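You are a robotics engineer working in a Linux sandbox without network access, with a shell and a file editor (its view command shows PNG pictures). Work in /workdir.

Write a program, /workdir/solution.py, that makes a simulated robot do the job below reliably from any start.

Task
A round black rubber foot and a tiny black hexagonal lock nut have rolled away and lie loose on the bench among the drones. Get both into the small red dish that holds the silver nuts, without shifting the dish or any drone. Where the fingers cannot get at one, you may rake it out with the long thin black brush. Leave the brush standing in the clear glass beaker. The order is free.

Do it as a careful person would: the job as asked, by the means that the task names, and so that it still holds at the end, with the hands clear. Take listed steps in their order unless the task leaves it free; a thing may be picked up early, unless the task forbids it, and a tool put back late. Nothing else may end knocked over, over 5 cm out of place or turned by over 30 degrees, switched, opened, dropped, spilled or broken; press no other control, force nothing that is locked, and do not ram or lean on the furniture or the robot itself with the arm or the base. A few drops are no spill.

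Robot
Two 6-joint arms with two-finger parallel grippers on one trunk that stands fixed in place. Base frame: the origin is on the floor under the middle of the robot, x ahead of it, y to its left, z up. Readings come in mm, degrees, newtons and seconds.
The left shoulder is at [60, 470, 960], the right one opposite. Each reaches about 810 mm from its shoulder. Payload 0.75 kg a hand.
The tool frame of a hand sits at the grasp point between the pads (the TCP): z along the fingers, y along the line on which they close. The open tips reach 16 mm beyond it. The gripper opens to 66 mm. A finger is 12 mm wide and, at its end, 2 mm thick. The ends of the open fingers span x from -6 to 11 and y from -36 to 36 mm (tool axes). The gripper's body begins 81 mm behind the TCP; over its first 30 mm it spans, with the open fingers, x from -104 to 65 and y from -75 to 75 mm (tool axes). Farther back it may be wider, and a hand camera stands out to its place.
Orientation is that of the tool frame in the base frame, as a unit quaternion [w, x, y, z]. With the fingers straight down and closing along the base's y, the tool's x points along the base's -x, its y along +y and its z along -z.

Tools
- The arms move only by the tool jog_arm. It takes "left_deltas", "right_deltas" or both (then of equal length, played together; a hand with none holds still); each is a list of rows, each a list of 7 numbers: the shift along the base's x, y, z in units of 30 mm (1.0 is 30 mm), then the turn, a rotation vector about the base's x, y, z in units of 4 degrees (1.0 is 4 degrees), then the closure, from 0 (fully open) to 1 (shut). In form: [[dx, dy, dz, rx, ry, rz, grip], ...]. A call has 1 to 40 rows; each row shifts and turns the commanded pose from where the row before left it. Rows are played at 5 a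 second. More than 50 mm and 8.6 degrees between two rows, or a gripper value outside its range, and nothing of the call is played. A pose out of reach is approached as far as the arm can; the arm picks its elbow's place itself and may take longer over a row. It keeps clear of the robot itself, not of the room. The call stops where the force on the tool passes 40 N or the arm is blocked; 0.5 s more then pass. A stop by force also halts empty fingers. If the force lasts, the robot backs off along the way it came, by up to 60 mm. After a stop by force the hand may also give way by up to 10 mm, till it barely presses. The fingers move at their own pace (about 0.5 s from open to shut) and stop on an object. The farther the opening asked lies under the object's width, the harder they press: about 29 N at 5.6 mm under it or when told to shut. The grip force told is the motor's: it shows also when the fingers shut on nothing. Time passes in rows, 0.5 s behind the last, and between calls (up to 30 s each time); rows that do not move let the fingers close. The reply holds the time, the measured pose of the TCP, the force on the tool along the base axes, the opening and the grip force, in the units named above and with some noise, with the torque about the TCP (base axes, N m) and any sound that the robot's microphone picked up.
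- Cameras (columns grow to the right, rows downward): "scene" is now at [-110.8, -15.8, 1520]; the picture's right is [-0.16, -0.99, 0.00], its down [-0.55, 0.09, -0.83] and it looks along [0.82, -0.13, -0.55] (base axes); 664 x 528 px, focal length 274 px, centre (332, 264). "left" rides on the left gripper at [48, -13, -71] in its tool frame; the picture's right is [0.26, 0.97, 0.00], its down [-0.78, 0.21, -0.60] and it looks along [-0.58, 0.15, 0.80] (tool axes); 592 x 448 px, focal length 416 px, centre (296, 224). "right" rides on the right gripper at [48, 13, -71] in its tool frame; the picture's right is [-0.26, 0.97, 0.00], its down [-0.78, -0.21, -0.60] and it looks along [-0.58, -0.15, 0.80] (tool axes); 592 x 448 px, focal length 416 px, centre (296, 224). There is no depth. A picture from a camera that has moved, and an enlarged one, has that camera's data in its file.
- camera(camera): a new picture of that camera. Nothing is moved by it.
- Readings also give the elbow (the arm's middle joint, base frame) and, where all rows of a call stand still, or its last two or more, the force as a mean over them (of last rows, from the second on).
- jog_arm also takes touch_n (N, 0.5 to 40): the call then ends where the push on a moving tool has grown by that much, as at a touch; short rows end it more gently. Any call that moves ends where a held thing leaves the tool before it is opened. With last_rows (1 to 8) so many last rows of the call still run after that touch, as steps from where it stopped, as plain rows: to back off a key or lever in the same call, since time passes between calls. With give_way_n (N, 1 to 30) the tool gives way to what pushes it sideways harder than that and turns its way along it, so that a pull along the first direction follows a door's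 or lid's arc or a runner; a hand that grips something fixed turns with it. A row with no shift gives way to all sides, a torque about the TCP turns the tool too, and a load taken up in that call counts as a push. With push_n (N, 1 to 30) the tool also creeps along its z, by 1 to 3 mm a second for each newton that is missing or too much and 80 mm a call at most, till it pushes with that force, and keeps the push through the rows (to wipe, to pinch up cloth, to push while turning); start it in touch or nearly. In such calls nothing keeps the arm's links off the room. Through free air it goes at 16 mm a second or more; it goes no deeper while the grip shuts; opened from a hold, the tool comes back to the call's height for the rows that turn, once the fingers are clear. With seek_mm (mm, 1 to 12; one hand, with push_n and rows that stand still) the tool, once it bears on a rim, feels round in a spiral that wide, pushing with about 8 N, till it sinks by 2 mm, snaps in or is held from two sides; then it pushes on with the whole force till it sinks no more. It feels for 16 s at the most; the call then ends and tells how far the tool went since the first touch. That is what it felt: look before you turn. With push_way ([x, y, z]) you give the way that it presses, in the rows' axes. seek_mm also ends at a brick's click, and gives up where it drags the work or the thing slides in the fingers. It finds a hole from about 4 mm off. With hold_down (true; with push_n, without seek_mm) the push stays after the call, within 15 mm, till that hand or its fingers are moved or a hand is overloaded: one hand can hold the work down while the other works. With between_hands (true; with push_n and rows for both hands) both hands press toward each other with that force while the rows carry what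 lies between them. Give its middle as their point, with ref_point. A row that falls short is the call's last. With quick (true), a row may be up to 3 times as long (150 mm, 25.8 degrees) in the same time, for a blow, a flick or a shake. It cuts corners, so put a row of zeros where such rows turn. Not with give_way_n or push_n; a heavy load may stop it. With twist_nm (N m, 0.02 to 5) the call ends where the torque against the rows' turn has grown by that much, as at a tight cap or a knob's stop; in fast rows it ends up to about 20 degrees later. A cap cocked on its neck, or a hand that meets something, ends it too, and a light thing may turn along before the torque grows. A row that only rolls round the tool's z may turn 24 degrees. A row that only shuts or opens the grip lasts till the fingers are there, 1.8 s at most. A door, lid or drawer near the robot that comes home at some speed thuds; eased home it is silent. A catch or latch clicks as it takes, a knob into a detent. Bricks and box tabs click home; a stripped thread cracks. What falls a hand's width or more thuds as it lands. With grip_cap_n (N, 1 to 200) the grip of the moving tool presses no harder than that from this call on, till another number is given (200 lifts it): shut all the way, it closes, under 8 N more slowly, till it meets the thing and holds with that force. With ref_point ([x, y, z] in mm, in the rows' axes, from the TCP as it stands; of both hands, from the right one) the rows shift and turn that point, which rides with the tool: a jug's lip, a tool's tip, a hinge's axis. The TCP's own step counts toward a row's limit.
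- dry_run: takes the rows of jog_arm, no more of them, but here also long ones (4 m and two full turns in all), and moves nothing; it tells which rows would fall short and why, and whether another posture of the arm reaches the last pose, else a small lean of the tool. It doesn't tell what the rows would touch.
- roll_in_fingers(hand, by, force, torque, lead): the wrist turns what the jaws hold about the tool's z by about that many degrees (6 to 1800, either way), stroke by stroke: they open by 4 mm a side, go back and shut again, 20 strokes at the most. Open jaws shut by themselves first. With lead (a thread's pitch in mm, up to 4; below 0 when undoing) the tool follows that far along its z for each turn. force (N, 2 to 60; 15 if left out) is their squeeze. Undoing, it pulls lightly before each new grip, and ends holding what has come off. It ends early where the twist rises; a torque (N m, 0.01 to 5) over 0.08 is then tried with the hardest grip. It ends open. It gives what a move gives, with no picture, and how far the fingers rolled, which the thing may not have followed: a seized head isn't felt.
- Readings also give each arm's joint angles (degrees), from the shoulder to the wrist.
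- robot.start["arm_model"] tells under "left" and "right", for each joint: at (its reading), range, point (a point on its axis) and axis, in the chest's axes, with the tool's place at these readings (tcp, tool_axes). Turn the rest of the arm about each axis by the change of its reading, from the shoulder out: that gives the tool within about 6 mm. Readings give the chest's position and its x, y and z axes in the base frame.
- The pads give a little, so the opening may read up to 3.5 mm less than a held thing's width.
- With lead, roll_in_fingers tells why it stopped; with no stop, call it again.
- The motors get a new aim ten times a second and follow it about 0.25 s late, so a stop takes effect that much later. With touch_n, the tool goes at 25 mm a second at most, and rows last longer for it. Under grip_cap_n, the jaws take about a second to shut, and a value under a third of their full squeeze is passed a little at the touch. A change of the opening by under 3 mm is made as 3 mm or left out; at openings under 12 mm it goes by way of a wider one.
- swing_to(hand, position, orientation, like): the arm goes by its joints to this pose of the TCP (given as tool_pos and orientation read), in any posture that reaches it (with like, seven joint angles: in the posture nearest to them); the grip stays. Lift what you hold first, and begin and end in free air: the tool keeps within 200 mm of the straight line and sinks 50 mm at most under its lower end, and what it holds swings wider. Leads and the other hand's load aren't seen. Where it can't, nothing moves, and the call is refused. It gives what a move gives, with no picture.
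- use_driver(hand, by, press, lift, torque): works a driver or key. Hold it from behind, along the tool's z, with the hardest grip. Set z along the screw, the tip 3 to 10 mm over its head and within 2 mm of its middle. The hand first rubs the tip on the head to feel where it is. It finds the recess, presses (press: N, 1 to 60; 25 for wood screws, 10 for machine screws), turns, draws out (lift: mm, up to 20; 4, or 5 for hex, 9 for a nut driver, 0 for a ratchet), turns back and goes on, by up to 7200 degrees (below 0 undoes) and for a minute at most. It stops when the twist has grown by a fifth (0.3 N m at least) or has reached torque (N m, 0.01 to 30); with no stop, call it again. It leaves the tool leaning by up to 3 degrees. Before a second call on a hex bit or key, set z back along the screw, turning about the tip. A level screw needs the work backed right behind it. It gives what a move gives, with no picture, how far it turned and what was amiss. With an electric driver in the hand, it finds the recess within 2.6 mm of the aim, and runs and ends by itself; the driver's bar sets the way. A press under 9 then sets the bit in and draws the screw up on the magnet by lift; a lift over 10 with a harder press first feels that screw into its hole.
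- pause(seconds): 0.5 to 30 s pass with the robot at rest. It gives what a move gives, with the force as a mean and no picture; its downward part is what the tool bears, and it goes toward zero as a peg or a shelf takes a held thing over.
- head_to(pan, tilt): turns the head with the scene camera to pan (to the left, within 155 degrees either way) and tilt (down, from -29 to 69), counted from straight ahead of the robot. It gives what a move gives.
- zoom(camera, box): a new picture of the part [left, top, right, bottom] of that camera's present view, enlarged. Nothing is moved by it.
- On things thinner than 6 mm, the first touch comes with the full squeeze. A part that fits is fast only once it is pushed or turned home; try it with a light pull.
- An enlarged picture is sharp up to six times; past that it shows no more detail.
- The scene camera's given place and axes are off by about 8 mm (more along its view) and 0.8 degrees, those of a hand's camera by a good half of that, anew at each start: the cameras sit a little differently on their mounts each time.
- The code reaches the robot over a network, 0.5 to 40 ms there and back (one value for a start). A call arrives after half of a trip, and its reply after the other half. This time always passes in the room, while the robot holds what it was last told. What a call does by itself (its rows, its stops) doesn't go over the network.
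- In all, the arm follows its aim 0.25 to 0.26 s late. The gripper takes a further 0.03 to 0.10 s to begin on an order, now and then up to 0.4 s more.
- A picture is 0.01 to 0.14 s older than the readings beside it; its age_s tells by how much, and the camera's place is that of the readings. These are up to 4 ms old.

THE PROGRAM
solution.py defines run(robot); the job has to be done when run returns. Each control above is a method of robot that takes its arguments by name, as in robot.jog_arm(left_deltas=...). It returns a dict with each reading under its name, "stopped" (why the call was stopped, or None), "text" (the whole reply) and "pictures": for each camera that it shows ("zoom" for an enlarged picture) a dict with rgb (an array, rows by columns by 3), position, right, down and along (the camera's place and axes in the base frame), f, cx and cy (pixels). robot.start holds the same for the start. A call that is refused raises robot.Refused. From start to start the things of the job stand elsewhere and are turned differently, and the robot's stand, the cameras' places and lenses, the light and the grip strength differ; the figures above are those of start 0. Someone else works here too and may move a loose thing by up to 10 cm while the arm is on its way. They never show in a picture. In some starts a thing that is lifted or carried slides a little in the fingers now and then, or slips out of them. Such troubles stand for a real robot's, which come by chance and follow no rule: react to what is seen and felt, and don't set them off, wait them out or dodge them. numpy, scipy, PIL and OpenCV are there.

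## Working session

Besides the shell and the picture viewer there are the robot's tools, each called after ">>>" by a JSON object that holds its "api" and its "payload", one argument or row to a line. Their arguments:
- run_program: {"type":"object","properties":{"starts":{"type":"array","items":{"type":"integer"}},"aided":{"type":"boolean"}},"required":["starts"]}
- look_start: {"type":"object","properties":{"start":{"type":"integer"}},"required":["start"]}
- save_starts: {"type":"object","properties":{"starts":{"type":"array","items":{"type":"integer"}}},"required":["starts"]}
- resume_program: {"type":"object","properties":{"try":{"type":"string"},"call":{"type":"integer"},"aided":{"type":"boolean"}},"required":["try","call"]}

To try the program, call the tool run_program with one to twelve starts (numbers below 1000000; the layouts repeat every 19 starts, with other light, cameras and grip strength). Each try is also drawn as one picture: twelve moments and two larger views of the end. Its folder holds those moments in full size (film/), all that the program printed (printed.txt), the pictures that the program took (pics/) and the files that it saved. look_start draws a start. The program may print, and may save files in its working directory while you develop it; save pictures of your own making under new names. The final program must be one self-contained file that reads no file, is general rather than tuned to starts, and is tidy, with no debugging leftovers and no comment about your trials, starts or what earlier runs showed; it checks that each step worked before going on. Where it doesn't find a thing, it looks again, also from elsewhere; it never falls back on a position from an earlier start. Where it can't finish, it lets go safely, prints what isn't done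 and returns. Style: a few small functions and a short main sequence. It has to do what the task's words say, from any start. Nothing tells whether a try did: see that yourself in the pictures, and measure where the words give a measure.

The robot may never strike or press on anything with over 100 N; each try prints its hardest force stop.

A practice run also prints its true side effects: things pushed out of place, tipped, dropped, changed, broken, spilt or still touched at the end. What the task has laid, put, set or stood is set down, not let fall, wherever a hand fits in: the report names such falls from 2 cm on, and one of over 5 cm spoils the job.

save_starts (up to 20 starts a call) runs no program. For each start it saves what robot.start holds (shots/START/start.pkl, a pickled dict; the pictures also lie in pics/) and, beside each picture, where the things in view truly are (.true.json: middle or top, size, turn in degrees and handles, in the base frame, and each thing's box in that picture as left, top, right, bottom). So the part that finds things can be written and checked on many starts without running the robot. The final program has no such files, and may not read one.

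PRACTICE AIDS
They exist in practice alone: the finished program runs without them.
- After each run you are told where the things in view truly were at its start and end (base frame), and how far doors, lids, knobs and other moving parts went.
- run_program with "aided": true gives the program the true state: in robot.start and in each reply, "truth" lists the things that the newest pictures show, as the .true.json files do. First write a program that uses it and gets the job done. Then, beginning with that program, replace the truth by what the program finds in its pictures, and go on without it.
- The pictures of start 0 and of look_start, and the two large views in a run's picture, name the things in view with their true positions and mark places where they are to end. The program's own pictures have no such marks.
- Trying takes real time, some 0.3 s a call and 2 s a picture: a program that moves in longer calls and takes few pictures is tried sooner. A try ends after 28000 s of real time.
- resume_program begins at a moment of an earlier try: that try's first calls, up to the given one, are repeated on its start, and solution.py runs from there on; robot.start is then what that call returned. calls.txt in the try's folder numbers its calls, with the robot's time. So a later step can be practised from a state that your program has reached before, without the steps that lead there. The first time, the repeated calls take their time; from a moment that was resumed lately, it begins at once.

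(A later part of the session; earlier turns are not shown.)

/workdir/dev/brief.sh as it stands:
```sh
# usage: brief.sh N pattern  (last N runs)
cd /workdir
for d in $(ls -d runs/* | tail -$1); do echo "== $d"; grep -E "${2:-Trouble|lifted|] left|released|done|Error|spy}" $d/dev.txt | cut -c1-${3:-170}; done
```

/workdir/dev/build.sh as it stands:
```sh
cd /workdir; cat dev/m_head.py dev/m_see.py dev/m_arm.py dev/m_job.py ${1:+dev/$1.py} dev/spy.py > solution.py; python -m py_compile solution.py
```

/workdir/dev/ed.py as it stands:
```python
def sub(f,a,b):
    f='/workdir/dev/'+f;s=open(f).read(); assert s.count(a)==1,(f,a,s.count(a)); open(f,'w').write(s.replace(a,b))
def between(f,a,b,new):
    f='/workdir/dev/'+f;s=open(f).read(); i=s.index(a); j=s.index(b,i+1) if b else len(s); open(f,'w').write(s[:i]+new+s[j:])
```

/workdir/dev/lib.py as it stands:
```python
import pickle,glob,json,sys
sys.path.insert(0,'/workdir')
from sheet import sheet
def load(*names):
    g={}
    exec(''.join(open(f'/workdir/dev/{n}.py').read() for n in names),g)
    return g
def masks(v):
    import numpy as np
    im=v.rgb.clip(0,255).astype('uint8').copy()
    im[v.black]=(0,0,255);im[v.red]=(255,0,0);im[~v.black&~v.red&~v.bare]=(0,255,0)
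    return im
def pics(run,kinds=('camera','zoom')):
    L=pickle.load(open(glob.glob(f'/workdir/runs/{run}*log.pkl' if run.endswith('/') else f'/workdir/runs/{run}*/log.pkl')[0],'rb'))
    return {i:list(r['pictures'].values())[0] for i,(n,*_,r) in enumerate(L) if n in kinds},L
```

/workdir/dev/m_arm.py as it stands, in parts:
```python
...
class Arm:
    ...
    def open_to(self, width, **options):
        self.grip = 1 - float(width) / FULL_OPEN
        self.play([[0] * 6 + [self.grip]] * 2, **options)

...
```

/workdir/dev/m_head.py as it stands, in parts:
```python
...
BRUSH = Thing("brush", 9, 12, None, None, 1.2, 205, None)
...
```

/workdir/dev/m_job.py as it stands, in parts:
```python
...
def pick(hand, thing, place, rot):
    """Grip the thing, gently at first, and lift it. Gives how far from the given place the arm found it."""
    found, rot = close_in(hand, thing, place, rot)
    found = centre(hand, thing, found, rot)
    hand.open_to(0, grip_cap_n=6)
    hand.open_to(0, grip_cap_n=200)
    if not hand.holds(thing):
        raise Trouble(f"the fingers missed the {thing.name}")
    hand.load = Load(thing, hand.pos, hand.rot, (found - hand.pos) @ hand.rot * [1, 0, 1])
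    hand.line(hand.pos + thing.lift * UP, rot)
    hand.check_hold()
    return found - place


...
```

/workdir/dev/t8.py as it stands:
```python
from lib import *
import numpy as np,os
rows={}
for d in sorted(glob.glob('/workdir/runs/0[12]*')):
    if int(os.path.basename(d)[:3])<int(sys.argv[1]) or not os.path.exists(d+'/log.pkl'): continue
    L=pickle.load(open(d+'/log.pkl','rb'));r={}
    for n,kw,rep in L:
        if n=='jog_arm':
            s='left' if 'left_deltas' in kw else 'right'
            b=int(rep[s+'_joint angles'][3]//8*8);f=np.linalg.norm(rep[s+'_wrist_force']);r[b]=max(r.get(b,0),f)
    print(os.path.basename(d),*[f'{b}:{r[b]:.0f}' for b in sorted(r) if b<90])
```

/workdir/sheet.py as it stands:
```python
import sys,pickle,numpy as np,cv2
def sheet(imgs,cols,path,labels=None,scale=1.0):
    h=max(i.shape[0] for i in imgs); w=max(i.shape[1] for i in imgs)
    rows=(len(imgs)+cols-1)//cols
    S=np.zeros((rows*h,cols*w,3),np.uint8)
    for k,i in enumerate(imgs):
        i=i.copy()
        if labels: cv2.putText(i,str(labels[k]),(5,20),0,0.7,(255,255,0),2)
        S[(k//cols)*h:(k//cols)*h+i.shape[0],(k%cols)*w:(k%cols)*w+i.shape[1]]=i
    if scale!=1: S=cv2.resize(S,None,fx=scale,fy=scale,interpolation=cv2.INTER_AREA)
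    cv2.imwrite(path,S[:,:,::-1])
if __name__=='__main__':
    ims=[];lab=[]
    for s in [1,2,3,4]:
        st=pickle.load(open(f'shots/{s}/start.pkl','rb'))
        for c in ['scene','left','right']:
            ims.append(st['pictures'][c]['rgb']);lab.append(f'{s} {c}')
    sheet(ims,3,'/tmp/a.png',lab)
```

>>> {"api": "run_program", "payload": {
  "starts": [13,14,15,16,17,18],
  "aided": true
}}

```text
start 13: the program ran to its end; ended at 181 s after 139 calls; force stops 0; side effects: none; picture: runs/022_start13/film.png
truly, at the start (base frame, mm): rubber foot middle [326.0, -104.0, 911.0], turned 49.0 degrees; nut dish middle [460.0, 38.0, 911.0], turned -8.0 degrees; flux brush middle [347.0, 152.0, 906.0], turned -90.0 degrees; lab beaker middle [512.0, 404.0, 947.0], turned -37.0 degrees; cargo drone tracking ball middle [362.0, -509.0, 1109.0], turned 178.0 degrees; cargo drone tracking ball middle [361.0, -493.0, 1076.0], turned 178.0 degrees; screw-on propeller middle [323.0, -425.0, 1000.0], turned -90.0 degrees; cargo drone motor middle [329.0, -436.0, 987.0], turned to -0.0 degrees (shut 0.0, open 360.0); propeller nut middle [362.0, -418.0, 938.0], turned -90.0 degrees; cargo drone middle [439.0, -578.0, 1000.0], turned 178.0 degrees; long-range drone motor middle [362.0, -418.0, 920.0], turned to 0.0 degrees (shut 0.0, open 360.0); screw-on propeller middle [535.0, -432.0, 1000.0], turned -90.0 degrees; screw-on propeller middle [310.0, -720.0, 1000.0], turned -90.0 degrees; cargo drone motor middle [541.0, -443.0, 987.0], turned to -0.0 degrees (shut 0.0, open 360.0); cargo drone motor middle [320.0, -713.0, 987.0], turned to -0.0 degrees (shut 0.0, open 360.0); cargo drone tracking ball middle [567.0, -536.0, 1000.0], turned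 178.0 degrees
truly, at the end (base frame, mm): rubber foot middle [446.0, 39.0, 913.0], turned 17.0 degrees; nut dish middle [460.0, 38.0, 911.0], turned -7.0 degrees; lock nut middle [477.0, 42.0, 906.0], turned -28.0 degrees; flux brush middle [528.0, 385.0, 971.0], turned 132.0 degrees; lab beaker middle [512.0, 404.0, 947.0], turned -37.0 degrees; cargo drone tracking ball middle [362.0, -509.0, 1109.0], turned 178.0 degrees; cargo drone tracking ball middle [361.0, -493.0, 1076.0], turned 178.0 degrees; screw-on propeller middle [323.0, -425.0, 1000.0], turned -90.0 degrees; cargo drone motor middle [329.0, -436.0, 987.0], turned to -0.0 degrees (shut 0.0, open 360.0); propeller nut middle [362.0, -418.0, 938.0], turned -90.0 degrees; long-range drone motor middle [362.0, -418.0, 920.0], turned to 0.0 degrees (shut 0.0, open 360.0); cargo drone middle [439.0, -578.0, 1000.0], turned 178.0 degrees; screw-on propeller middle [535.0, -432.0, 1000.0], turned -90.0 degrees; screw-on propeller middle [310.0, -720.0, 1000.0], turned -90.0 degrees; cargo drone motor middle [541.0, -443.0, 987.0], turned to -0.0 degrees (shut 0.0, open 360.0); cargo drone motor middle [320.0, -713.0, 987.0], turned to -0.0 degrees (shut 0.0, open 360.0)
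truly, parts that move: cargo drone motor turns from 0 (shut) to 360 (open) degrees: -0 at the start, -0 to -0 on the way, -0 at the end; long-range drone motor turns from 0 (shut) to 360 (open) degrees: 0 at the start, 0 to 0 on the way, 0 at the end; cargo drone motor turns from 0 (shut) to 360 (open) degrees: -0 at the start, -0 to -0 on the way, -0 at the end; cargo drone motor turns from 0 (shut) to 360 (open) degrees: -0 at the start, -0 to -0 on the way, -0 at the end; long-range drone motor turns from 0 (shut) to 360 (open) degrees: 0 at the start, 0 to 0 on the way, 0 at the end; cargo drone motor turns from 0 (shut) to 360 (open) degrees: -0 at the start, -0 to -0 on the way, -0 at the end; long-range drone motor turns from 0 (shut) to 360 (open) degrees: 0 at the start, 0 to 0 on the way, 0 at the end; long-range drone motor turns from 0 (shut) to 360 (open) degrees: 0 at the start, 0 to 0 on the way, 0 at the end

start 14: the program ran to its end; ended at 175 s after 145 calls; force stops 0; side effects: none; picture: runs/022_start14/film.png
truly, at the start (base frame, mm): rubber foot middle [375.0, -159.0, 911.0], turned -148.0 degrees; nut dish middle [462.0, -17.0, 911.0], turned 26.0 degrees; lock nut middle [360.0, -313.0, 904.0], turned -70.0 degrees; flux brush middle [347.0, 52.0, 906.0], turned -90.0 degrees; lab beaker middle [419.0, 290.0, 947.0], turned 156.0 degrees; propeller nut middle [391.0, -275.0, 938.0], turned -90.0 degrees; long-range drone motor middle [391.0, -275.0, 920.0], turned to 0.0 degrees (shut 0.0, open 360.0); spare nut middle [444.0, -45.0, 906.0], turned 46.0 degrees; spare nut middle [469.0, -35.0, 906.0], turned 50.0 degrees; calibration key middle [605.0, 563.0, 945.0], slid to -0.0 (shut 0.0, open 2.0);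 propeller middle [531.0, -241.0, 904.0], turned 157.0 degrees; pitch stick middle [653.0, 571.0, 969.0], turned to 0.0 degrees (shut 0.0, open 24.0); scout drone motor middle [695.0, 359.0, 1059.0], turned to -0.0 degrees (shut 0.0, open 360.0); roll gimbal middle [653.0, 571.0, 936.0], turned to -0.0 degrees (shut 0.0, open 24.0); long-range drone middle [484.0, -405.0, 945.0], turned -94.0 degrees; throttle stick middle [640.0, 659.0, 966.0], turned to -24.0 degrees (shut -24.0, open 24.0)
truly, at the end (base frame, mm): rubber foot middle [450.0, -25.0, 913.0], turned -134.0 degrees; nut dish middle [462.0, -17.0, 911.0], turned 26.0 degrees; lock nut middle [474.0, -7.0, 906.0], turned 54.0 degrees; flux brush middle [422.0, 274.0, 978.0], turned 125.0 degrees; lab beaker middle [419.0, 290.0, 947.0], turned 156.0 degrees; cargo drone tracking ball middle [361.0, -609.0, 1109.0], turned 178.0 degrees; cargo drone tracking ball middle [361.0, -593.0, 1076.0], turned 178.0 degrees; screw-on propeller middle [323.0, -525.0, 1000.0], turned -90.0 degrees; cargo drone motor middle [329.0, -536.0, 987.0], turned to -0.0 degrees (shut 0.0, open 360.0); propeller nut middle [361.0, -518.0, 938.0], turned -90.0 degrees; long-range drone motor middle [361.0, -518.0, 920.0], turned to 0.0 degrees (shut 0.0, open 360.0); propeller nut middle [391.0, -275.0, 938.0], turned -90.0 degrees; long-range drone motor middle [391.0, -275.0, 920.0], turned to 0.0 degrees (shut 0.0, open 360.0); long-range drone middle [484.0, -405.0, 945.0], turned -94.0 degrees; screw-on propeller middle [535.0, -532.0, 1000.0], turned -90.0 degrees; cargo drone motor middle [541.0, -543.0, 987.0], turned to -0.0 degrees (shut 0.0, open 360.0)
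truly, parts that move: long-range drone motor turns from 0 (shut) to 360 (open) degrees: 0 at the start, 0 to 0 on the way, 0 at the end; calibration key slides from 0 (shut) to 2 (open) mm: -0 at the start, -0 to -0 on the way, -0 at the end; pitch stick turns from 0 (shut) to 24 (open) degrees: 0 at the start, 0 to 0 on the way, 0 at the end; scout drone motor turns from 0 (shut) to 360 (open) degrees: -0 at the start, -0 to -0 on the way, -0 at the end; roll gimbal turns from 0 (shut) to 24 (open) degrees: -0 at the start, -0 to -0 on the way, -0 at the end; throttle stick turns from -24 (shut) to 24 (open) degrees: -24 at the start, -24 to -24 on the way, -24 at the end; long-range drone motor turns from 0 (shut) to 360 (open) degrees: 0 at the start, 0 to 0 on the way, 0 at the end; long-range drone motor turns from 0 (shut) to 360 (open) degrees: 0 at the start, 0 to 0 on the way, 0 at the end

start 15: the program ran to its end; ended at 177 s after 146 calls; force stops 0; side effects: none; picture: runs/022_start15/film.png
truly, at the start (base frame, mm): rubber foot middle [372.0, -36.0, 911.0], turned 43.0 degrees; nut dish middle [480.0, -70.0, 911.0], turned -90.0 degrees; lock nut middle [360.0, -263.0, 904.0], turned -70.0 degrees; flux brush middle [347.0, 102.0, 906.0], turned -90.0 degrees; lab beaker middle [556.0, 158.0, 947.0], turned 157.0 degrees; propeller nut middle [391.0, -225.0, 938.0], turned -90.0 degrees; long-range drone motor middle [391.0, -225.0, 920.0], turned to 0.0 degrees (shut 0.0, open 360.0); spare nut middle [461.0, -68.0, 906.0], turned -67.0 degrees; spare nut middle [463.0, -42.0, 906.0], turned -71.0 degrees; long-range drone middle [485.0, -355.0, 945.0], turned -94.0 degrees; screw-on propeller middle [323.0, -475.0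, 1000.0], turned -90.0 degrees; cargo drone motor middle [329.0, -486.0, 987.0], turned to -0.0 degrees (shut 0.0, open 360.0); propeller middle [532.0, -191.0, 904.0], turned 157.0 degrees; propeller nut middle [590.0, -236.0, 938.0], turned -90.0 degrees; propeller nut middle [362.0, -468.0, 938.0], turned -90.0 degrees; cargo drone tracking ball middle [361.0, -543.0, 1076.0], turned 178.0 degrees
truly, at the end (base frame, mm): rubber foot middle [477.0, -58.0, 913.0], turned 42.0 degrees; nut dish middle [480.0, -70.0, 911.0], turned -90.0 degrees; lock nut middle [476.0, -82.0, 906.0], turned 13.0 degrees; flux brush middle [552.0, 139.0, 978.0], turned 120.0 degrees; lab beaker middle [556.0, 158.0, 947.0], turned 157.0 degrees; cargo drone tracking ball middle [362.0, -559.0, 1109.0], turned 178.0 degrees; cargo drone tracking ball middle [361.0, -543.0, 1076.0], turned 178.0 degrees; screw-on propeller middle [323.0, -475.0, 1000.0], turned -90.0 degrees; cargo drone motor middle [329.0, -486.0, 987.0], turned to -0.0 degrees (shut 0.0, open 360.0); propeller nut middle [362.0, -468.0, 938.0], turned -90.0 degrees; long-range drone motor middle [362.0, -468.0, 920.0], turned to 0.0 degrees (shut 0.0, open 360.0); cargo drone middle [439.0, -628.0, 1000.0], turned 178.0 degrees; screw-on propeller middle [535.0, -482.0, 1000.0], turned -90.0 degrees; cargo drone motor middle [541.0, -493.0, 987.0], turned to -0.0 degrees (shut 0.0, open 360.0); propeller nut middle [391.0, -225.0, 938.0], turned -90.0 degrees; long-range drone middle [485.0, -355.0, 945.0], turned -94.0 degrees
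truly, parts that move: long-range drone motor turns from 0 (shut) to 360 (open) degrees: 0 at the start, 0 to 0 on the way, 0 at the end; cargo drone motor turns from 0 (shut) to 360 (open) degrees: -0 at the start, -0 to -0 on the way, -0 at the end; cargo drone motor turns from 0 (shut) to 360 (open) degrees: -0 at the start, -0 to -0 on the way, -0 at the end; long-range drone motor turns from 0 (shut) to 360 (open) degrees: 0 at the start, 0 to 0 on the way, 0 at the end; cargo drone motor turns from 0 (shut) to 360 (open) degrees: -0 at the start, -0 to -0 on the way, -0 at the end; long-range drone motor turns from 0 (shut) to 360 (open) degrees: 0 at the start, 0 to 0 on the way, 0 at the end; long-range drone motor turns from 0 (shut) to 360 (open) degrees: 0 at the start, 0 to 0 on the way, 0 at the end; scout drone motor turns from 0 (shut) to 360 (open) degrees: -0 at the start, -0 to -0 on the way, -0 at the end

start 16: the program ran to its end; ended at 182 s after 150 calls; force stops 0; side effects: none; picture: runs/022_start16/film.png
truly, at the start (base frame, mm): rubber foot middle [404.0, 45.0, 911.0], turned 117.0 degrees; nut dish middle [480.0, -20.0, 911.0], turned -90.0 degrees; flux brush middle [347.0, 152.0, 906.0], turned -90.0 degrees; lab beaker middle [419.0, 135.0, 947.0], turned 99.0 degrees; cargo drone tracking ball middle [362.0, -509.0, 1109.0], turned 178.0 degrees; cargo drone tracking ball middle [361.0, -493.0, 1076.0], turned 178.0 degrees; screw-on propeller middle [323.0, -425.0, 1000.0], turned -90.0 degrees; cargo drone motor middle [329.0, -436.0, 987.0], turned to -0.0 degrees (shut 0.0, open 360.0); propeller nut middle [362.0, -418.0, 938.0], turned -90.0 degrees; cargo drone middle [439.0, -578.0, 1000.0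], turned 178.0 degrees; long-range drone motor middle [362.0, -418.0, 920.0], turned to 0.0 degrees (shut 0.0, open 360.0); screw-on propeller middle [310.0, -720.0, 1000.0], turned -90.0 degrees; screw-on propeller middle [535.0, -432.0, 1000.0], turned -90.0 degrees; cargo drone motor middle [320.0, -713.0, 987.0], turned to -0.0 degrees (shut 0.0, open 360.0); cargo drone motor middle [541.0, -443.0, 987.0], turned to -0.0 degrees (shut 0.0, open 360.0); cargo drone tracking ball middle [567.0, -536.0, 1000.0], turned 178.0 degrees
truly, at the end (base frame, mm): rubber foot middle [476.0, -10.0, 913.0], turned 88.0 degrees; nut dish middle [480.0, -20.0, 911.0], turned -90.0 degrees; lock nut middle [480.0, -34.0, 906.0], turned 16.0 degrees; flux brush middle [417.0, 111.0, 972.0], turned 101.0 degrees; lab beaker middle [420.0, 135.0, 947.0], turned 99.0 degrees; cargo drone tracking ball middle [362.0, -509.0, 1109.0], turned 178.0 degrees; cargo drone tracking ball middle [361.0, -493.0, 1076.0], turned 178.0 degrees; screw-on propeller middle [323.0, -425.0, 1000.0], turned -90.0 degrees; cargo drone motor middle [329.0, -436.0, 987.0], turned to -0.0 degrees (shut 0.0, open 360.0); propeller nut middle [362.0, -418.0, 938.0], turned -90.0 degrees; long-range drone motor middle [362.0, -418.0, 920.0], turned to 0.0 degrees (shut 0.0, open 360.0); cargo drone middle [439.0, -578.0, 1000.0], turned 178.0 degrees; screw-on propeller middle [535.0, -432.0, 1000.0], turned -90.0 degrees; screw-on propeller middle [310.0, -720.0, 1000.0], turned -90.0 degrees; cargo drone motor middle [541.0, -443.0, 987.0], turned to -0.0 degrees (shut 0.0, open 360.0); cargo drone motor middle [320.0, -713.0, 987.0], turned to -0.0 degrees (shut 0.0, open 360.0)
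truly, parts that move: cargo drone motor turns from 0 (shut) to 360 (open) degrees: -0 at the start, -0 to -0 on the way, -0 at the end; long-range drone motor turns from 0 (shut) to 360 (open) degrees: 0 at the start, 0 to 0 on the way, 0 at the end; cargo drone motor turns from 0 (shut) to 360 (open) degrees: -0 at the start, -0 to -0 on the way, -0 at the end; cargo drone motor turns from 0 (shut) to 360 (open) degrees: -0 at the start, -0 to -0 on the way, -0 at the end; cargo drone motor turns from 0 (shut) to 360 (open) degrees: -0 at the start, -0 to -0 on the way, -0 at the end; long-range drone motor turns from 0 (shut) to 360 (open) degrees: 0 at the start, 0 to 0 on the way, 0 at the end; long-range drone motor turns from 0 (shut) to 360 (open) degrees: 0 at the start, 0 to 0 on the way, 0 at the end; long-range drone motor turns from 0 (shut) to 360 (open) degrees: 0 at the start, 0 to 0 on the way, 0 at the end

start 17: the program ran to its end; ended at 213 s after 179 calls; force stops 0; side effects: none; picture: runs/022_start17/film.png
truly, at the start (base frame, mm): rubber foot middle [324.0, -52.0, 911.0], turned 154.0 degrees; nut dish middle [447.0, 22.0, 911.0], turned 159.0 degrees; flux brush middle [347.0, 102.0, 906.0], turned -90.0 degrees; lab beaker middle [398.0, 318.0, 947.0], turned -74.0 degrees; cargo drone tracking ball middle [361.0, -543.0, 1076.0], turned 178.0 degrees; screw-on propeller middle [323.0, -475.0, 1000.0], turned -90.0 degrees; cargo drone motor middle [329.0, -486.0, 987.0], turned to -0.0 degrees (shut 0.0, open 360.0); propeller nut middle [362.0, -468.0, 938.0], turned -90.0 degrees; long-range drone motor middle [362.0, -468.0, 920.0], turned to 0.0 degrees (shut 0.0, open 360.0); cargo drone middle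 [439.0, -628.0, 1000.0], turned 178.0 degrees; screw-on propeller middle [535.0, -482.0, 1000.0], turned -90.0 degrees; cargo drone motor middle [541.0, -493.0, 987.0], turned to -0.0 degrees (shut 0.0, open 360.0); long-range drone middle [485.0, -355.0, 945.0], turned -94.0 degrees; cargo drone tracking ball middle [567.0, -586.0, 1000.0], turned 178.0 degrees; propeller nut middle [552.0, -486.0, 938.0], turned -90.0 degrees; spare nut middle [432.0, 41.0, 906.0], turned 165.0 degrees
truly, at the end (base frame, mm): rubber foot middle [457.0, 19.0, 913.0], turned 143.0 degrees; nut dish middle [447.0, 22.0, 911.0], turned 159.0 degrees; lock nut middle [425.0, 29.0, 906.0], turned -114.0 degrees; flux brush middle [407.0, 292.0, 973.0], turned 132.0 degrees; lab beaker middle [397.0, 318.0, 947.0], turned -74.0 degrees; cargo drone tracking ball middle [362.0, -559.0, 1109.0], turned 178.0 degrees; cargo drone tracking ball middle [361.0, -543.0, 1076.0], turned 178.0 degrees; screw-on propeller middle [323.0, -475.0, 1000.0], turned -90.0 degrees; cargo drone motor middle [329.0, -486.0, 987.0], turned to -0.0 degrees (shut 0.0, open 360.0); propeller nut middle [362.0, -468.0, 938.0], turned -90.0 degrees; long-range drone motor middle [362.0, -468.0, 920.0], turned to 0.0 degrees (shut 0.0, open 360.0); cargo drone middle [439.0, -628.0, 1000.0], turned 178.0 degrees; screw-on propeller middle [535.0, -482.0, 1000.0], turned -90.0 degrees; cargo drone motor middle [541.0, -493.0, 987.0], turned to -0.0 degrees (shut 0.0, open 360.0); propeller nut middle [391.0, -225.0, 938.0], turned -90.0 degrees; long-range drone middle [485.0, -355.0, 945.0], turned -94.0 degrees
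truly, parts that move: cargo drone motor turns from 0 (shut) to 360 (open) degrees: -0 at the start, -0 to -0 on the way, -0 at the end; long-range drone motor turns from 0 (shut) to 360 (open) degrees: 0 at the start, 0 to 0 on the way, 0 at the end; cargo drone motor turns from 0 (shut) to 360 (open) degrees: -0 at the start, -0 to -0 on the way, -0 at the end; long-range drone motor turns from 0 (shut) to 360 (open) degrees: 0 at the start, 0 to 0 on the way, 0 at the end; long-range drone motor turns from 0 (shut) to 360 (open) degrees: 0 at the start, 0 to 0 on the way, 0 at the end; long-range drone motor turns from 0 (shut) to 360 (open) degrees: 0 at the start, 0 to 0 on the way, 0 at the end; cargo drone motor turns from 0 (shut) to 360 (open) degrees: -0 at the start, -0 to -0 on the way, -0 at the end; long-range drone motor turns from 0 (shut) to 360 (open) degrees: 0 at the start, 0 to 0 on the way, 0 at the end

start 18: the program ran to its end; ended at 175 s after 144 calls; force stops 0; side effects: none; picture: runs/022_start18/film.png
truly, at the start (base frame, mm): rubber foot middle [363.0, -22.0, 911.0], turned 38.0 degrees; nut dish middle [390.0, 81.0, 911.0], turned -89.0 degrees; flux brush middle [297.0, 202.0, 906.0], turned -90.0 degrees; lab beaker middle [418.0, 295.0, 947.0], turned -112.0 degrees; cargo drone tracking ball middle [312.0, -459.0, 1109.0], turned 178.0 degrees; cargo drone tracking ball middle [311.0, -443.0, 1076.0], turned 178.0 degrees; screw-on propeller middle [273.0, -375.0, 1000.0], turned -90.0 degrees; cargo drone motor middle [279.0, -386.0, 987.0], turned to -0.0 degrees (shut 0.0, open 360.0); cargo drone middle [389.0, -528.0, 1000.0], turned 178.0 degrees; propeller nut middle [312.0, -368.0,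 938.0], turned -90.0 degrees; screw-on propeller middle [260.0, -670.0, 1000.0], turned -90.0 degrees; screw-on propeller middle [485.0, -382.0, 1000.0], turned -90.0 degrees; long-range drone motor middle [312.0, -368.0, 920.0], turned to 0.0 degrees (shut 0.0, open 360.0); cargo drone motor middle [270.0, -663.0, 987.0], turned to -0.0 degrees (shut 0.0, open 360.0); cargo drone motor middle [491.0, -393.0, 987.0], turned to -0.0 degrees (shut 0.0, open 360.0); cargo drone tracking ball middle [517.0, -486.0, 1000.0], turned 178.0 degrees
truly, at the end (base frame, mm): rubber foot middle [388.0, 96.0, 913.0], turned 77.0 degrees; nut dish middle [390.0, 81.0, 911.0], turned -89.0 degrees; lock nut middle [388.0, 71.0, 906.0], turned 23.0 degrees; flux brush middle [423.0, 269.0, 976.0], turned 140.0 degrees; lab beaker middle [418.0, 295.0, 947.0], turned -112.0 degrees; cargo drone tracking ball middle [312.0, -459.0, 1109.0], turned 178.0 degrees; cargo drone tracking ball middle [311.0, -443.0, 1076.0], turned 178.0 degrees; screw-on propeller middle [273.0, -375.0, 1000.0], turned -90.0 degrees; cargo drone motor middle [279.0, -386.0, 987.0], turned to -0.0 degrees (shut 0.0, open 360.0); cargo drone middle [389.0, -528.0, 1000.0], turned 178.0 degrees; long-range drone motor middle [312.0, -368.0, 920.0], turned to 0.0 degrees (shut 0.0, open 360.0); screw-on propeller middle [260.0, -670.0, 1000.0], turned -90.0 degrees; screw-on propeller middle [485.0, -382.0, 1000.0], turned -90.0 degrees; cargo drone motor middle [270.0, -663.0, 987.0], turned to -0.0 degrees (shut 0.0, open 360.0); cargo drone motor middle [491.0, -393.0, 987.0], turned to -0.0 degrees (shut 0.0, open 360.0); cargo drone tracking ball middle [517.0, -486.0, 1000.0], turned 178.0 degrees
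truly, parts that move: cargo drone motor turns from 0 (shut) to 360 (open) degrees: -0 at the start, -0 to -0 on the way, -0 at the end; long-range drone motor turns from 0 (shut) to 360 (open) degrees: 0 at the start, 0 to 0 on the way, 0 at the end; cargo drone motor turns from 0 (shut) to 360 (open) degrees: -0 at the start, -0 to -0 on the way, -0 at the end; cargo drone motor turns from 0 (shut) to 360 (open) degrees: -0 at the start, -0 to -0 on the way, -0 at the end; long-range drone motor turns from 0 (shut) to 360 (open) degrees: 0 at the start, 0 to 0 on the way, 0 at the end; cargo drone motor turns from 0 (shut) to 360 (open) degrees: -0 at the start, -0 to -0 on the way, -0 at the end; long-range drone motor turns from 0 (shut) to 360 (open) degrees: 0 at the start, 0 to 0 on the way, 0 at the end; long-range drone motor turns from 0 (shut) to 360 (open) degrees: 0 at the start, 0 to 0 on the way, 0 at the end
```

```bash
cd /workdir; sh dev/brief.sh 6 "Trouble|plan|spot|] left|done|Error|spy" 125; python dev/t8.py 22
```

```text
== runs/022_start13
[10 7] plan lock nut 22.9 right tilt 25 swing -70 elbow 107
[34 44] spot [-14.  -5.   0.] -3.7 right tilt 35 swing -15 elbow 58
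[44 58] left lock nut ('err', ([-2.4, -1. ]), 'z', 902.0, 'tilt', 0, 'dish', [460.0, 38.0])
[52 65] plan rubber foot 9.7 left tilt 25 swing 0 elbow 56
[77 98] spot [11.  1.  0.] -8.0 left tilt 25 swing -50 elbow 59
[88 112] left rubber foot ('err', ([ 3. , -0.3]), 'z', 902.0, 'tilt', 0, 'dish', [460.0, 38.0])
[96 118] plan brush 1.0 left tilt 30 swing -50 elbow 119 inward -27
All done.
== runs/022_start14
[10 8] plan lock nut 18.3 right tilt 10 swing -80 elbow 118
[34 40] spot [12.  2.  0.] -5.5 right tilt 25 swing 10 elbow 65
[45 55] left lock nut ('err', ([3.2, 1.7]), 'z', 902.0, 'tilt', 0, 'dish', [462.0, -17.0])
[53 62] plan rubber foot 7.4 right tilt 20 swing 0 elbow 109
[77 92] spot [-11.  -1.   0.] -3.0 right tilt 20 swing 10 elbow 57
[88 104] left rubber foot ('err', ([-3.3, -0.9]), 'z', 902.0, 'tilt', 0, 'dish', [462.0, -17.0])
[96 111] plan brush 1.0 left tilt 30 swing -39 elbow 106 inward -45
All done.
== runs/022_start15
[10 9] plan lock nut 17.8 right tilt 5 swing -80 elbow 109
[34 41] spot [-11.   0.   0.] -7.7 right tilt 10 swing -5 elbow 51
[45 56] left lock nut ('err', ([-1.,  4.]), 'z', 902.0, 'tilt', 0, 'dish', [480.0, -70.0])
[53 62] plan rubber foot 5.1 right tilt 15 swing 0 elbow 76
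[77 92] spot [12.  0.  0.] -4.2 right tilt 15 swing 10 elbow 60
[87 103] left rubber foot ('err', ([0., 3.]), 'z', 902.0, 'tilt', 0, 'dish', [480.0, -70.0])
[95 109] plan brush 1.0 left tilt 30 swing -43 elbow 116 inward -52
All done.
== runs/022_start16
[10 8] plan lock nut 21.1 right tilt 20 swing -80 elbow 102
[34 39] spot [-12.   1.   0.] -7.7 right tilt 20 swing 0 elbow 46
[44 53] left lock nut ('err', ([-2., -1.]), 'z', 902.0, 'tilt', 0, 'dish', [480.0, -20.0])
[52 60] plan rubber foot 15.2 left tilt 35 swing 60 elbow 72
[86 101] spot [10. -1.  0.] 4.5 left tilt 35 swing 30 elbow 51
[97 113] left rubber foot ('err', ([0., 5.]), 'z', 902.0, 'tilt', 0, 'dish', [480.0, -20.0])
[105 120] plan brush 1.0 left tilt 30 swing -47 elbow 118 inward -62
All done.
== runs/022_start17
[10 7] plan lock nut 19.9 right tilt 20 swing -70 elbow 112
[33 38] spot [21.  0.  0.] -7.7 right tilt 25 swing 10 elbow 52
Trouble: stopped in row 15 (right hand): the held thing left the tool; the commanded pose is now the measured one
[43 49] plan lock nut 6.8 right tilt 15 swing 0 elbow 89
[67 79] spot [20.  0.  0.] -6.0 right tilt 25 swing 5 elbow 54
[77 91] left lock nut ('err', ([3. , 1.3]), 'z', 899.0, 'tilt', 98, 'dish', [447.0, 22.0])
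[85 97] plan rubber foot 6.7 left tilt 20 swing 0 elbow 64
[109 128] spot [-10.   0.   0.] -6.2 left tilt 21 swing -25 elbow 59
[119 140] left rubber foot ('err', ([-0.4, -0.8]), 'z', 902.0, 'tilt', 0, 'dish', [447.0, 22.0])
[127 147] plan brush 1.5 left tilt 25 swing -42 elbow 109 inward -35
All done.
== runs/022_start18
[10 7] plan lock nut 20.6 right tilt 20 swing -90 elbow 103
[34 39] spot [-10.   1.   0.] 0.3 right tilt 25 swing -5 elbow 50
[44 54] left lock nut ('err', ([0. , 1.2]), 'z', 902.0, 'tilt', 0, 'dish', [390.0, 81.0])
[52 60] plan rubber foot 5.0 left tilt 15 swing 0 elbow 61
[77 92] spot [12.  1.  0.] -3.5 left tilt 15 swing 30 elbow 83
[88 105] left rubber foot ('err', ([3. , 0.7]), 'z', 902.0, 'tilt', 0, 'dish', [390.0, 81.0])
[96 111] plan brush 3.2 left tilt 31 swing -44 elbow 139 inward -36
All done.
022_start13 40:29 48:24 56:28 64:21 72:21 80:20 88:8
022_start14 40:27 56:25 64:20 72:22 80:15 88:6
022_start15 40:10 48:27 56:23 64:19 72:21 80:18 88:18
022_start16 40:26 48:25 56:24 64:25 72:21 80:16 88:4
022_start17 40:10 48:20 56:26 64:22 72:22 80:17 88:18
022_start18 40:12 48:30 56:27 64:25 72:21 80:20 88:9
```

View /workdir/runs/022_start16/film.png

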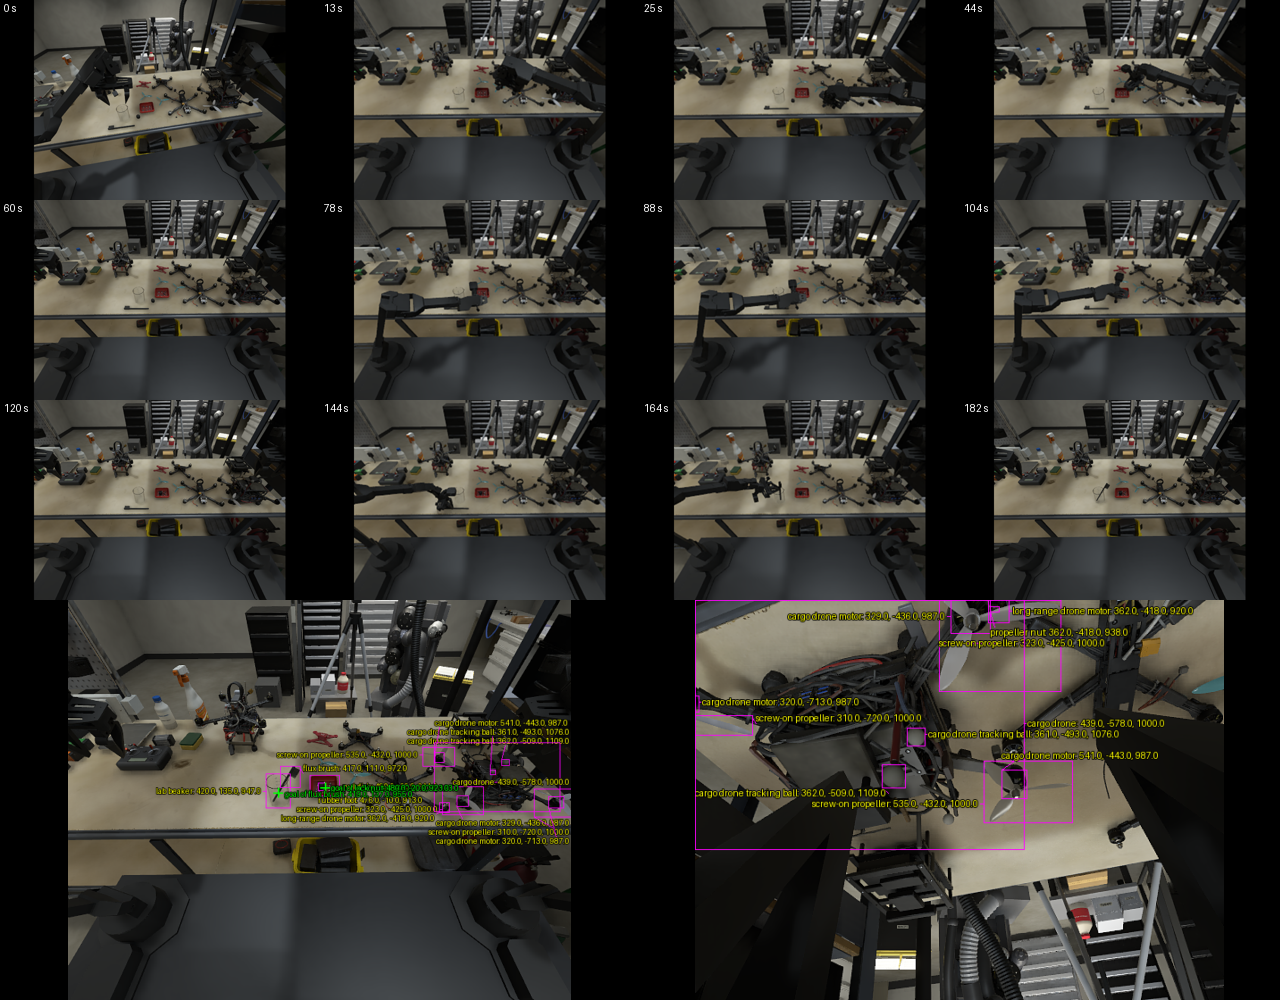

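```bash
cd /workdir/dev; cat > t10.py <<'E'
from lib import *
import numpy as np,os
from scipy.spatial.transform import Rotation
np.set_printoptions(suppress=True,precision=1,linewidth=200)
for d in sorted(glob.glob('/workdir/runs/0*')):
    if int(os.path.basename(d)[:3])<int(sys.argv[1]) or not os.path.exists(d+'/log.pkl'): continue
    L=pickle.load(open(d+'/log.pkl','rb'))
    for i,(n,kw,rep) in enumerate(L):
        if n=='jog_arm' and kw.get('grip_cap_n')==200:
            s='left' if 'left_deltas' in kw else 'right'
            if not (s=='right' and 6<rep[s+'_opening']<13): continue
            out=[];end='ok'
            for m,k2,r in L[i:]:
                if m!='jog_arm': continue
                if k2[s+'_deltas'][0][6]<1: break
                t=[q for q in r.get('truth') or [] if q['name']=='lock nut']
                if t and len(out)<4:
                    R=Rotation.from_quat(r[s+'_orientation'],scalar_first=True).as_matrix()
                    out.append('%.1f/%d/t%d'%(r[s+'_opening'],r[s+'_finger_force'],t[0]['tilt']))
                elif len(out)<4: out.append('%.1f/%d'%(r[s+'_opening'],r[s+'_finger_force']))
                if r['stopped']: end='SLIP after %.1fs'%(r['clock']-rep['clock']);break
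            print(os.path.basename(d),'soft',L[i-1][2][s+'_opening'],*out,end)
E
python t10.py 14
```

```text
014_start0 soft 10.1 9.0/28/t0 9.0/28/t0 7.6/24/t11 7.6/24/t11 SLIP after 11.0s
015_start3 soft 7.3 7.3/6/t0 ok
015_start3 soft 7.7 7.7/5/t0 ok
015_start3 soft 7.7 7.7/14/t2 ok
015_start3 soft 8.0 8.0/20/t1 ok
015_start3 soft 7.7 7.7/22/t1 ok
018_start1 soft 10.2 9.6/23/t0 9.6/24/t0 0.0/0/t98 SLIP after 7.6s
018_start1 soft 7.4 7.4/8/t86 7.4/8/t86 7.4/7/t85 7.4/7/t85 ok
018_start2 soft 14.1 9.0/23/t7 8.6/23/t7 8.6/22/t5 8.6/22/t5 ok
018_start4 soft 10.0 9.8/31/t1 9.8/31/t1 9.8/31/t1 9.8/31/t1 ok
019_start4 soft 10.8 9.8/29/t3 9.8/29/t2 9.8/30/t2 9.8/29/t2 ok
019_start5 soft 9.6 9.3/22/t0 9.0/22/t0 9.3/21/t11 9.0/22/t11 ok
019_start7 soft 10.2 9.6/24/t1 9.6/24/t1 9.6/25/t13 9.6/24/t13 ok
019_start8 soft 9.1 8.7/32/t4 8.4/32/t4 8.4/33/t16 8.4/33/t16 ok
019_start8 soft 9.1 8.4/33/t1 8.4/33/t1 8.4/32/t24 8.4/32/t24 ok
019_start8 soft 9.1 8.4/33/t1 8.4/32/t1 8.4/32/t24 8.4/33/t24 ok
019_start8 soft 8.7 8.7/13/t1 8.7/13/t1 8.7/13/t23 8.7/13/t23 ok
019_start8 soft 9.1 8.4/32/t1 8.4/32/t0 8.4/32/t24 8.4/33/t24 ok
020_start10 soft 9.1 8.7/33/t0 8.7/33/t0 8.7/32/t8 8.7/32/t8 ok
020_start11 soft 8.2 8.2/20/t1 8.6/20/t1 7.9/20/t16 7.9/20/t16 ok
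020_start12 soft 9.2 8.8/32/t0 8.2/30/t6 8.2/31/t7 0.0/0/t98 SLIP after 8.9s
020_start12 soft 9.2 8.5/33/t90 8.5/33/t90 8.5/33/t81 8.5/33/t80 ok
020_start8 soft 10.3 9.1/33/t1 9.1/33/t0 9.1/32/t18 9.1/33/t18 ok
020_start9 soft 8.8 8.8/7/t1 8.6/6/t2 8.6/7/t15 8.6/6/t15 ok
021_start12 soft 8.5 8.5/18/t0 8.5/19/t1 7.8/16/t6 7.8/16/t6 ok
021_start3 soft 8.8 8.8/6/t0 8.4/4/t1 8.4/4/t8 8.4/4/t8 ok
021_start6 soft 8.6 8.6/8/t1 8.6/9/t1 8.6/9/t10 8.6/8/t10 ok
022_start13 soft 8.4 8.4/6/t3 8.4/6/t3 8.4/6/t11 8.4/6/t10 ok
022_start14 soft 8.6 8.6/17/t7 8.4/16/t7 8.4/17/t22 8.4/16/t23 ok
022_start15 soft 10.0 9.4/33/t1 9.4/33/t1 9.4/33/t3 9.4/33/t2 ok
022_start16 soft 9.9 8.7/33/t1 8.7/33/t0 8.7/32/t4 8.7/32/t3 ok
022_start17 soft 9.1 8.7/24/t0 8.7/25/t0 0.0/0/t98 SLIP after 6.2s
022_start17 soft 7.4 7.4/17/t90 7.4/17/t89 7.4/17/t89 7.4/16/t89 ok
022_start18 soft 9.9 9.1/31/t0 9.1/30/t1 9.1/31/t5 9.1/31/t6 ok
```

```bash
cd /workdir/dev; cat > t11.py <<'E'
from lib import *
import numpy as np,os
for d in sorted(glob.glob('/workdir/runs/0*')):
    if int(os.path.basename(d)[:3])<int(sys.argv[1]) or not os.path.exists(d+'/log.pkl'): continue
    L=pickle.load(open(d+'/log.pkl','rb'));out=[]
    for i,(n,kw,rep) in enumerate(L):
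        if n=='jog_arm' and kw.get('grip_cap_n')==200:
            s='left' if 'left_deltas' in kw else 'right'
            a,b,c=L[i-2][2],L[i-1][2],L[i+1][2]
            out.append(s[0]+' '+' '.join('%.1f/%.0f'%(r[s+'_opening'],r[s+'_finger_force']) for r in (b,rep,c))+' (%.1f,%.1fs)'%(b['clock']-a['clock'],rep['clock']-b['clock']))
    print(os.path.basename(d),*out[:3],sep=' | ')
E
python t11.py 20
```

```text
Traceback (most recent call last):
  File "/workdir/dev/t11.py", line 10, in <module>
    out.append(s[0]+' '+' '.join('%.1f/%.0f'%(r[s+'_opening'],r[s+'_finger_force']) for r in (b,rep,c))+' (%.1f,%.1fs)'%(b['clock']-a['clock'],rep['clock']-b['clock']))
                                                                                                                                    ~^^^^^^^^^
KeyError: 'clock'
```

```bash
cd /workdir/dev; sed -i "s/a,b,c=L\[i-2\]\[2\],/a,b,c=[e[2] for e in L[:i-1] if 'clock' in e[2]][-1],/" t11.py; python t11.py 20
```

```text
020_start10 | r 9.1/11 8.7/33 8.7/33 (3.2,0.9s) | r 23.2/6 21.3/32 20.9/32 (3.5,0.9s) | l 6.5/8 6.5/8 6.5/8 (2.3,0.9s)
020_start11 | r 8.2/20 8.2/20 8.6/21 (3.3,0.9s) | r 23.1/6 21.1/33 21.1/32 (3.3,1.1s) | l 6.3/9 5.9/33 5.9/33 (2.8,1.0s)
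020_start12 | r 9.2/16 8.8/33 8.2/31 (3.4,0.9s) | r 9.2/7 8.5/33 8.5/33 (3.0,1.5s) | r 22.8/7 21.1/30 21.1/30 (3.1,0.9s)
020_start8 | r 10.3/4 9.1/33 9.1/34 (3.1,1.4s) | r 22.8/5 20.5/32 20.5/33 (3.0,1.0s) | l 6.5/8 5.7/33 5.7/33 (2.5,0.9s)
020_start9 | r 8.8/7 8.8/7 8.6/7 (3.4,1.0s) | r 23.3/5 21.2/29 21.2/30 (3.2,0.9s) | l 6.5/8 5.9/30 5.9/30 (2.9,0.9s)
021_start12 | r 8.5/19 8.5/19 8.5/19 (3.4,0.9s) | r 22.8/7 21.1/33 21.1/33 (3.3,0.9s) | l 6.5/8 5.8/33 5.8/33 (2.7,1.0s)
021_start3 | r 8.8/6 8.8/6 8.4/5 (3.3,1.0s) | l 22.8/6 20.6/32 20.6/33 (3.4,0.9s) | l 6.3/11 6.3/12 6.3/11 (2.4,0.9s)
021_start6 | r 8.6/9 8.6/8 8.6/9 (3.3,1.0s) | l 6.3/16 6.3/16 5.9/16 (2.7,1.0s) | l 22.1/5 20.5/19 20.5/18 (3.4,0.9s)
022_start13 | r 8.4/7 8.4/7 8.4/6 (7.1,0.9s) | l 22.8/4 20.5/24 20.5/24 (3.1,0.9s) | l 6.5/11 6.5/10 6.5/10 (2.7,0.9s)
022_start14 | r 8.6/17 8.6/17 8.4/17 (3.4,0.9s) | r 22.8/6 20.8/32 20.8/33 (3.3,0.9s) | l 6.4/8 5.8/33 5.8/33 (3.0,1.0s)
022_start15 | r 10.0/7 9.4/33 9.4/33 (4.0,0.9s) | r 22.9/6 21.1/30 21.1/30 (3.1,0.9s) | l 6.5/7 6.5/7 6.5/7 (2.3,0.9s)
022_start16 | r 9.9/5 8.7/33 8.7/33 (3.2,0.9s) | l 22.5/6 20.7/29 20.7/29 (3.2,0.9s) | l 6.3/8 5.7/33 5.7/33 (2.8,0.9s)
022_start17 | r 9.1/10 8.7/25 8.7/25 (3.2,0.9s) | r 7.4/17 7.4/17 7.4/17 (3.2,0.9s) | l 22.2/6 20.7/23 20.7/23 (3.2,0.9s)
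022_start18 | r 9.9/6 9.1/32 9.1/31 (3.4,0.9s) | l 23.1/7 21.3/29 21.3/29 (3.3,0.9s) | l 6.5/7 6.5/8 6.5/8 (2.3,0.9s)
```

```bash
cd /workdir/dev; cat > /tmp/e.py <<'E'
import sys;sys.path.insert(0,'/workdir/dev')
from ed import *
sub('m_job.py','''    hand.open_to(0, grip_cap_n=6)
''','''    if thing is not BRUSH:
        hand.open_to(0, grip_cap_n=6)                       # gently at first, so that it settles between the pads
''')
sub('m_job.py','Grip the thing, gently at first, and lift it.','Grip the thing and lift it.')
E
python /tmp/e.py; sh build.sh
```

```text
(no output)
```

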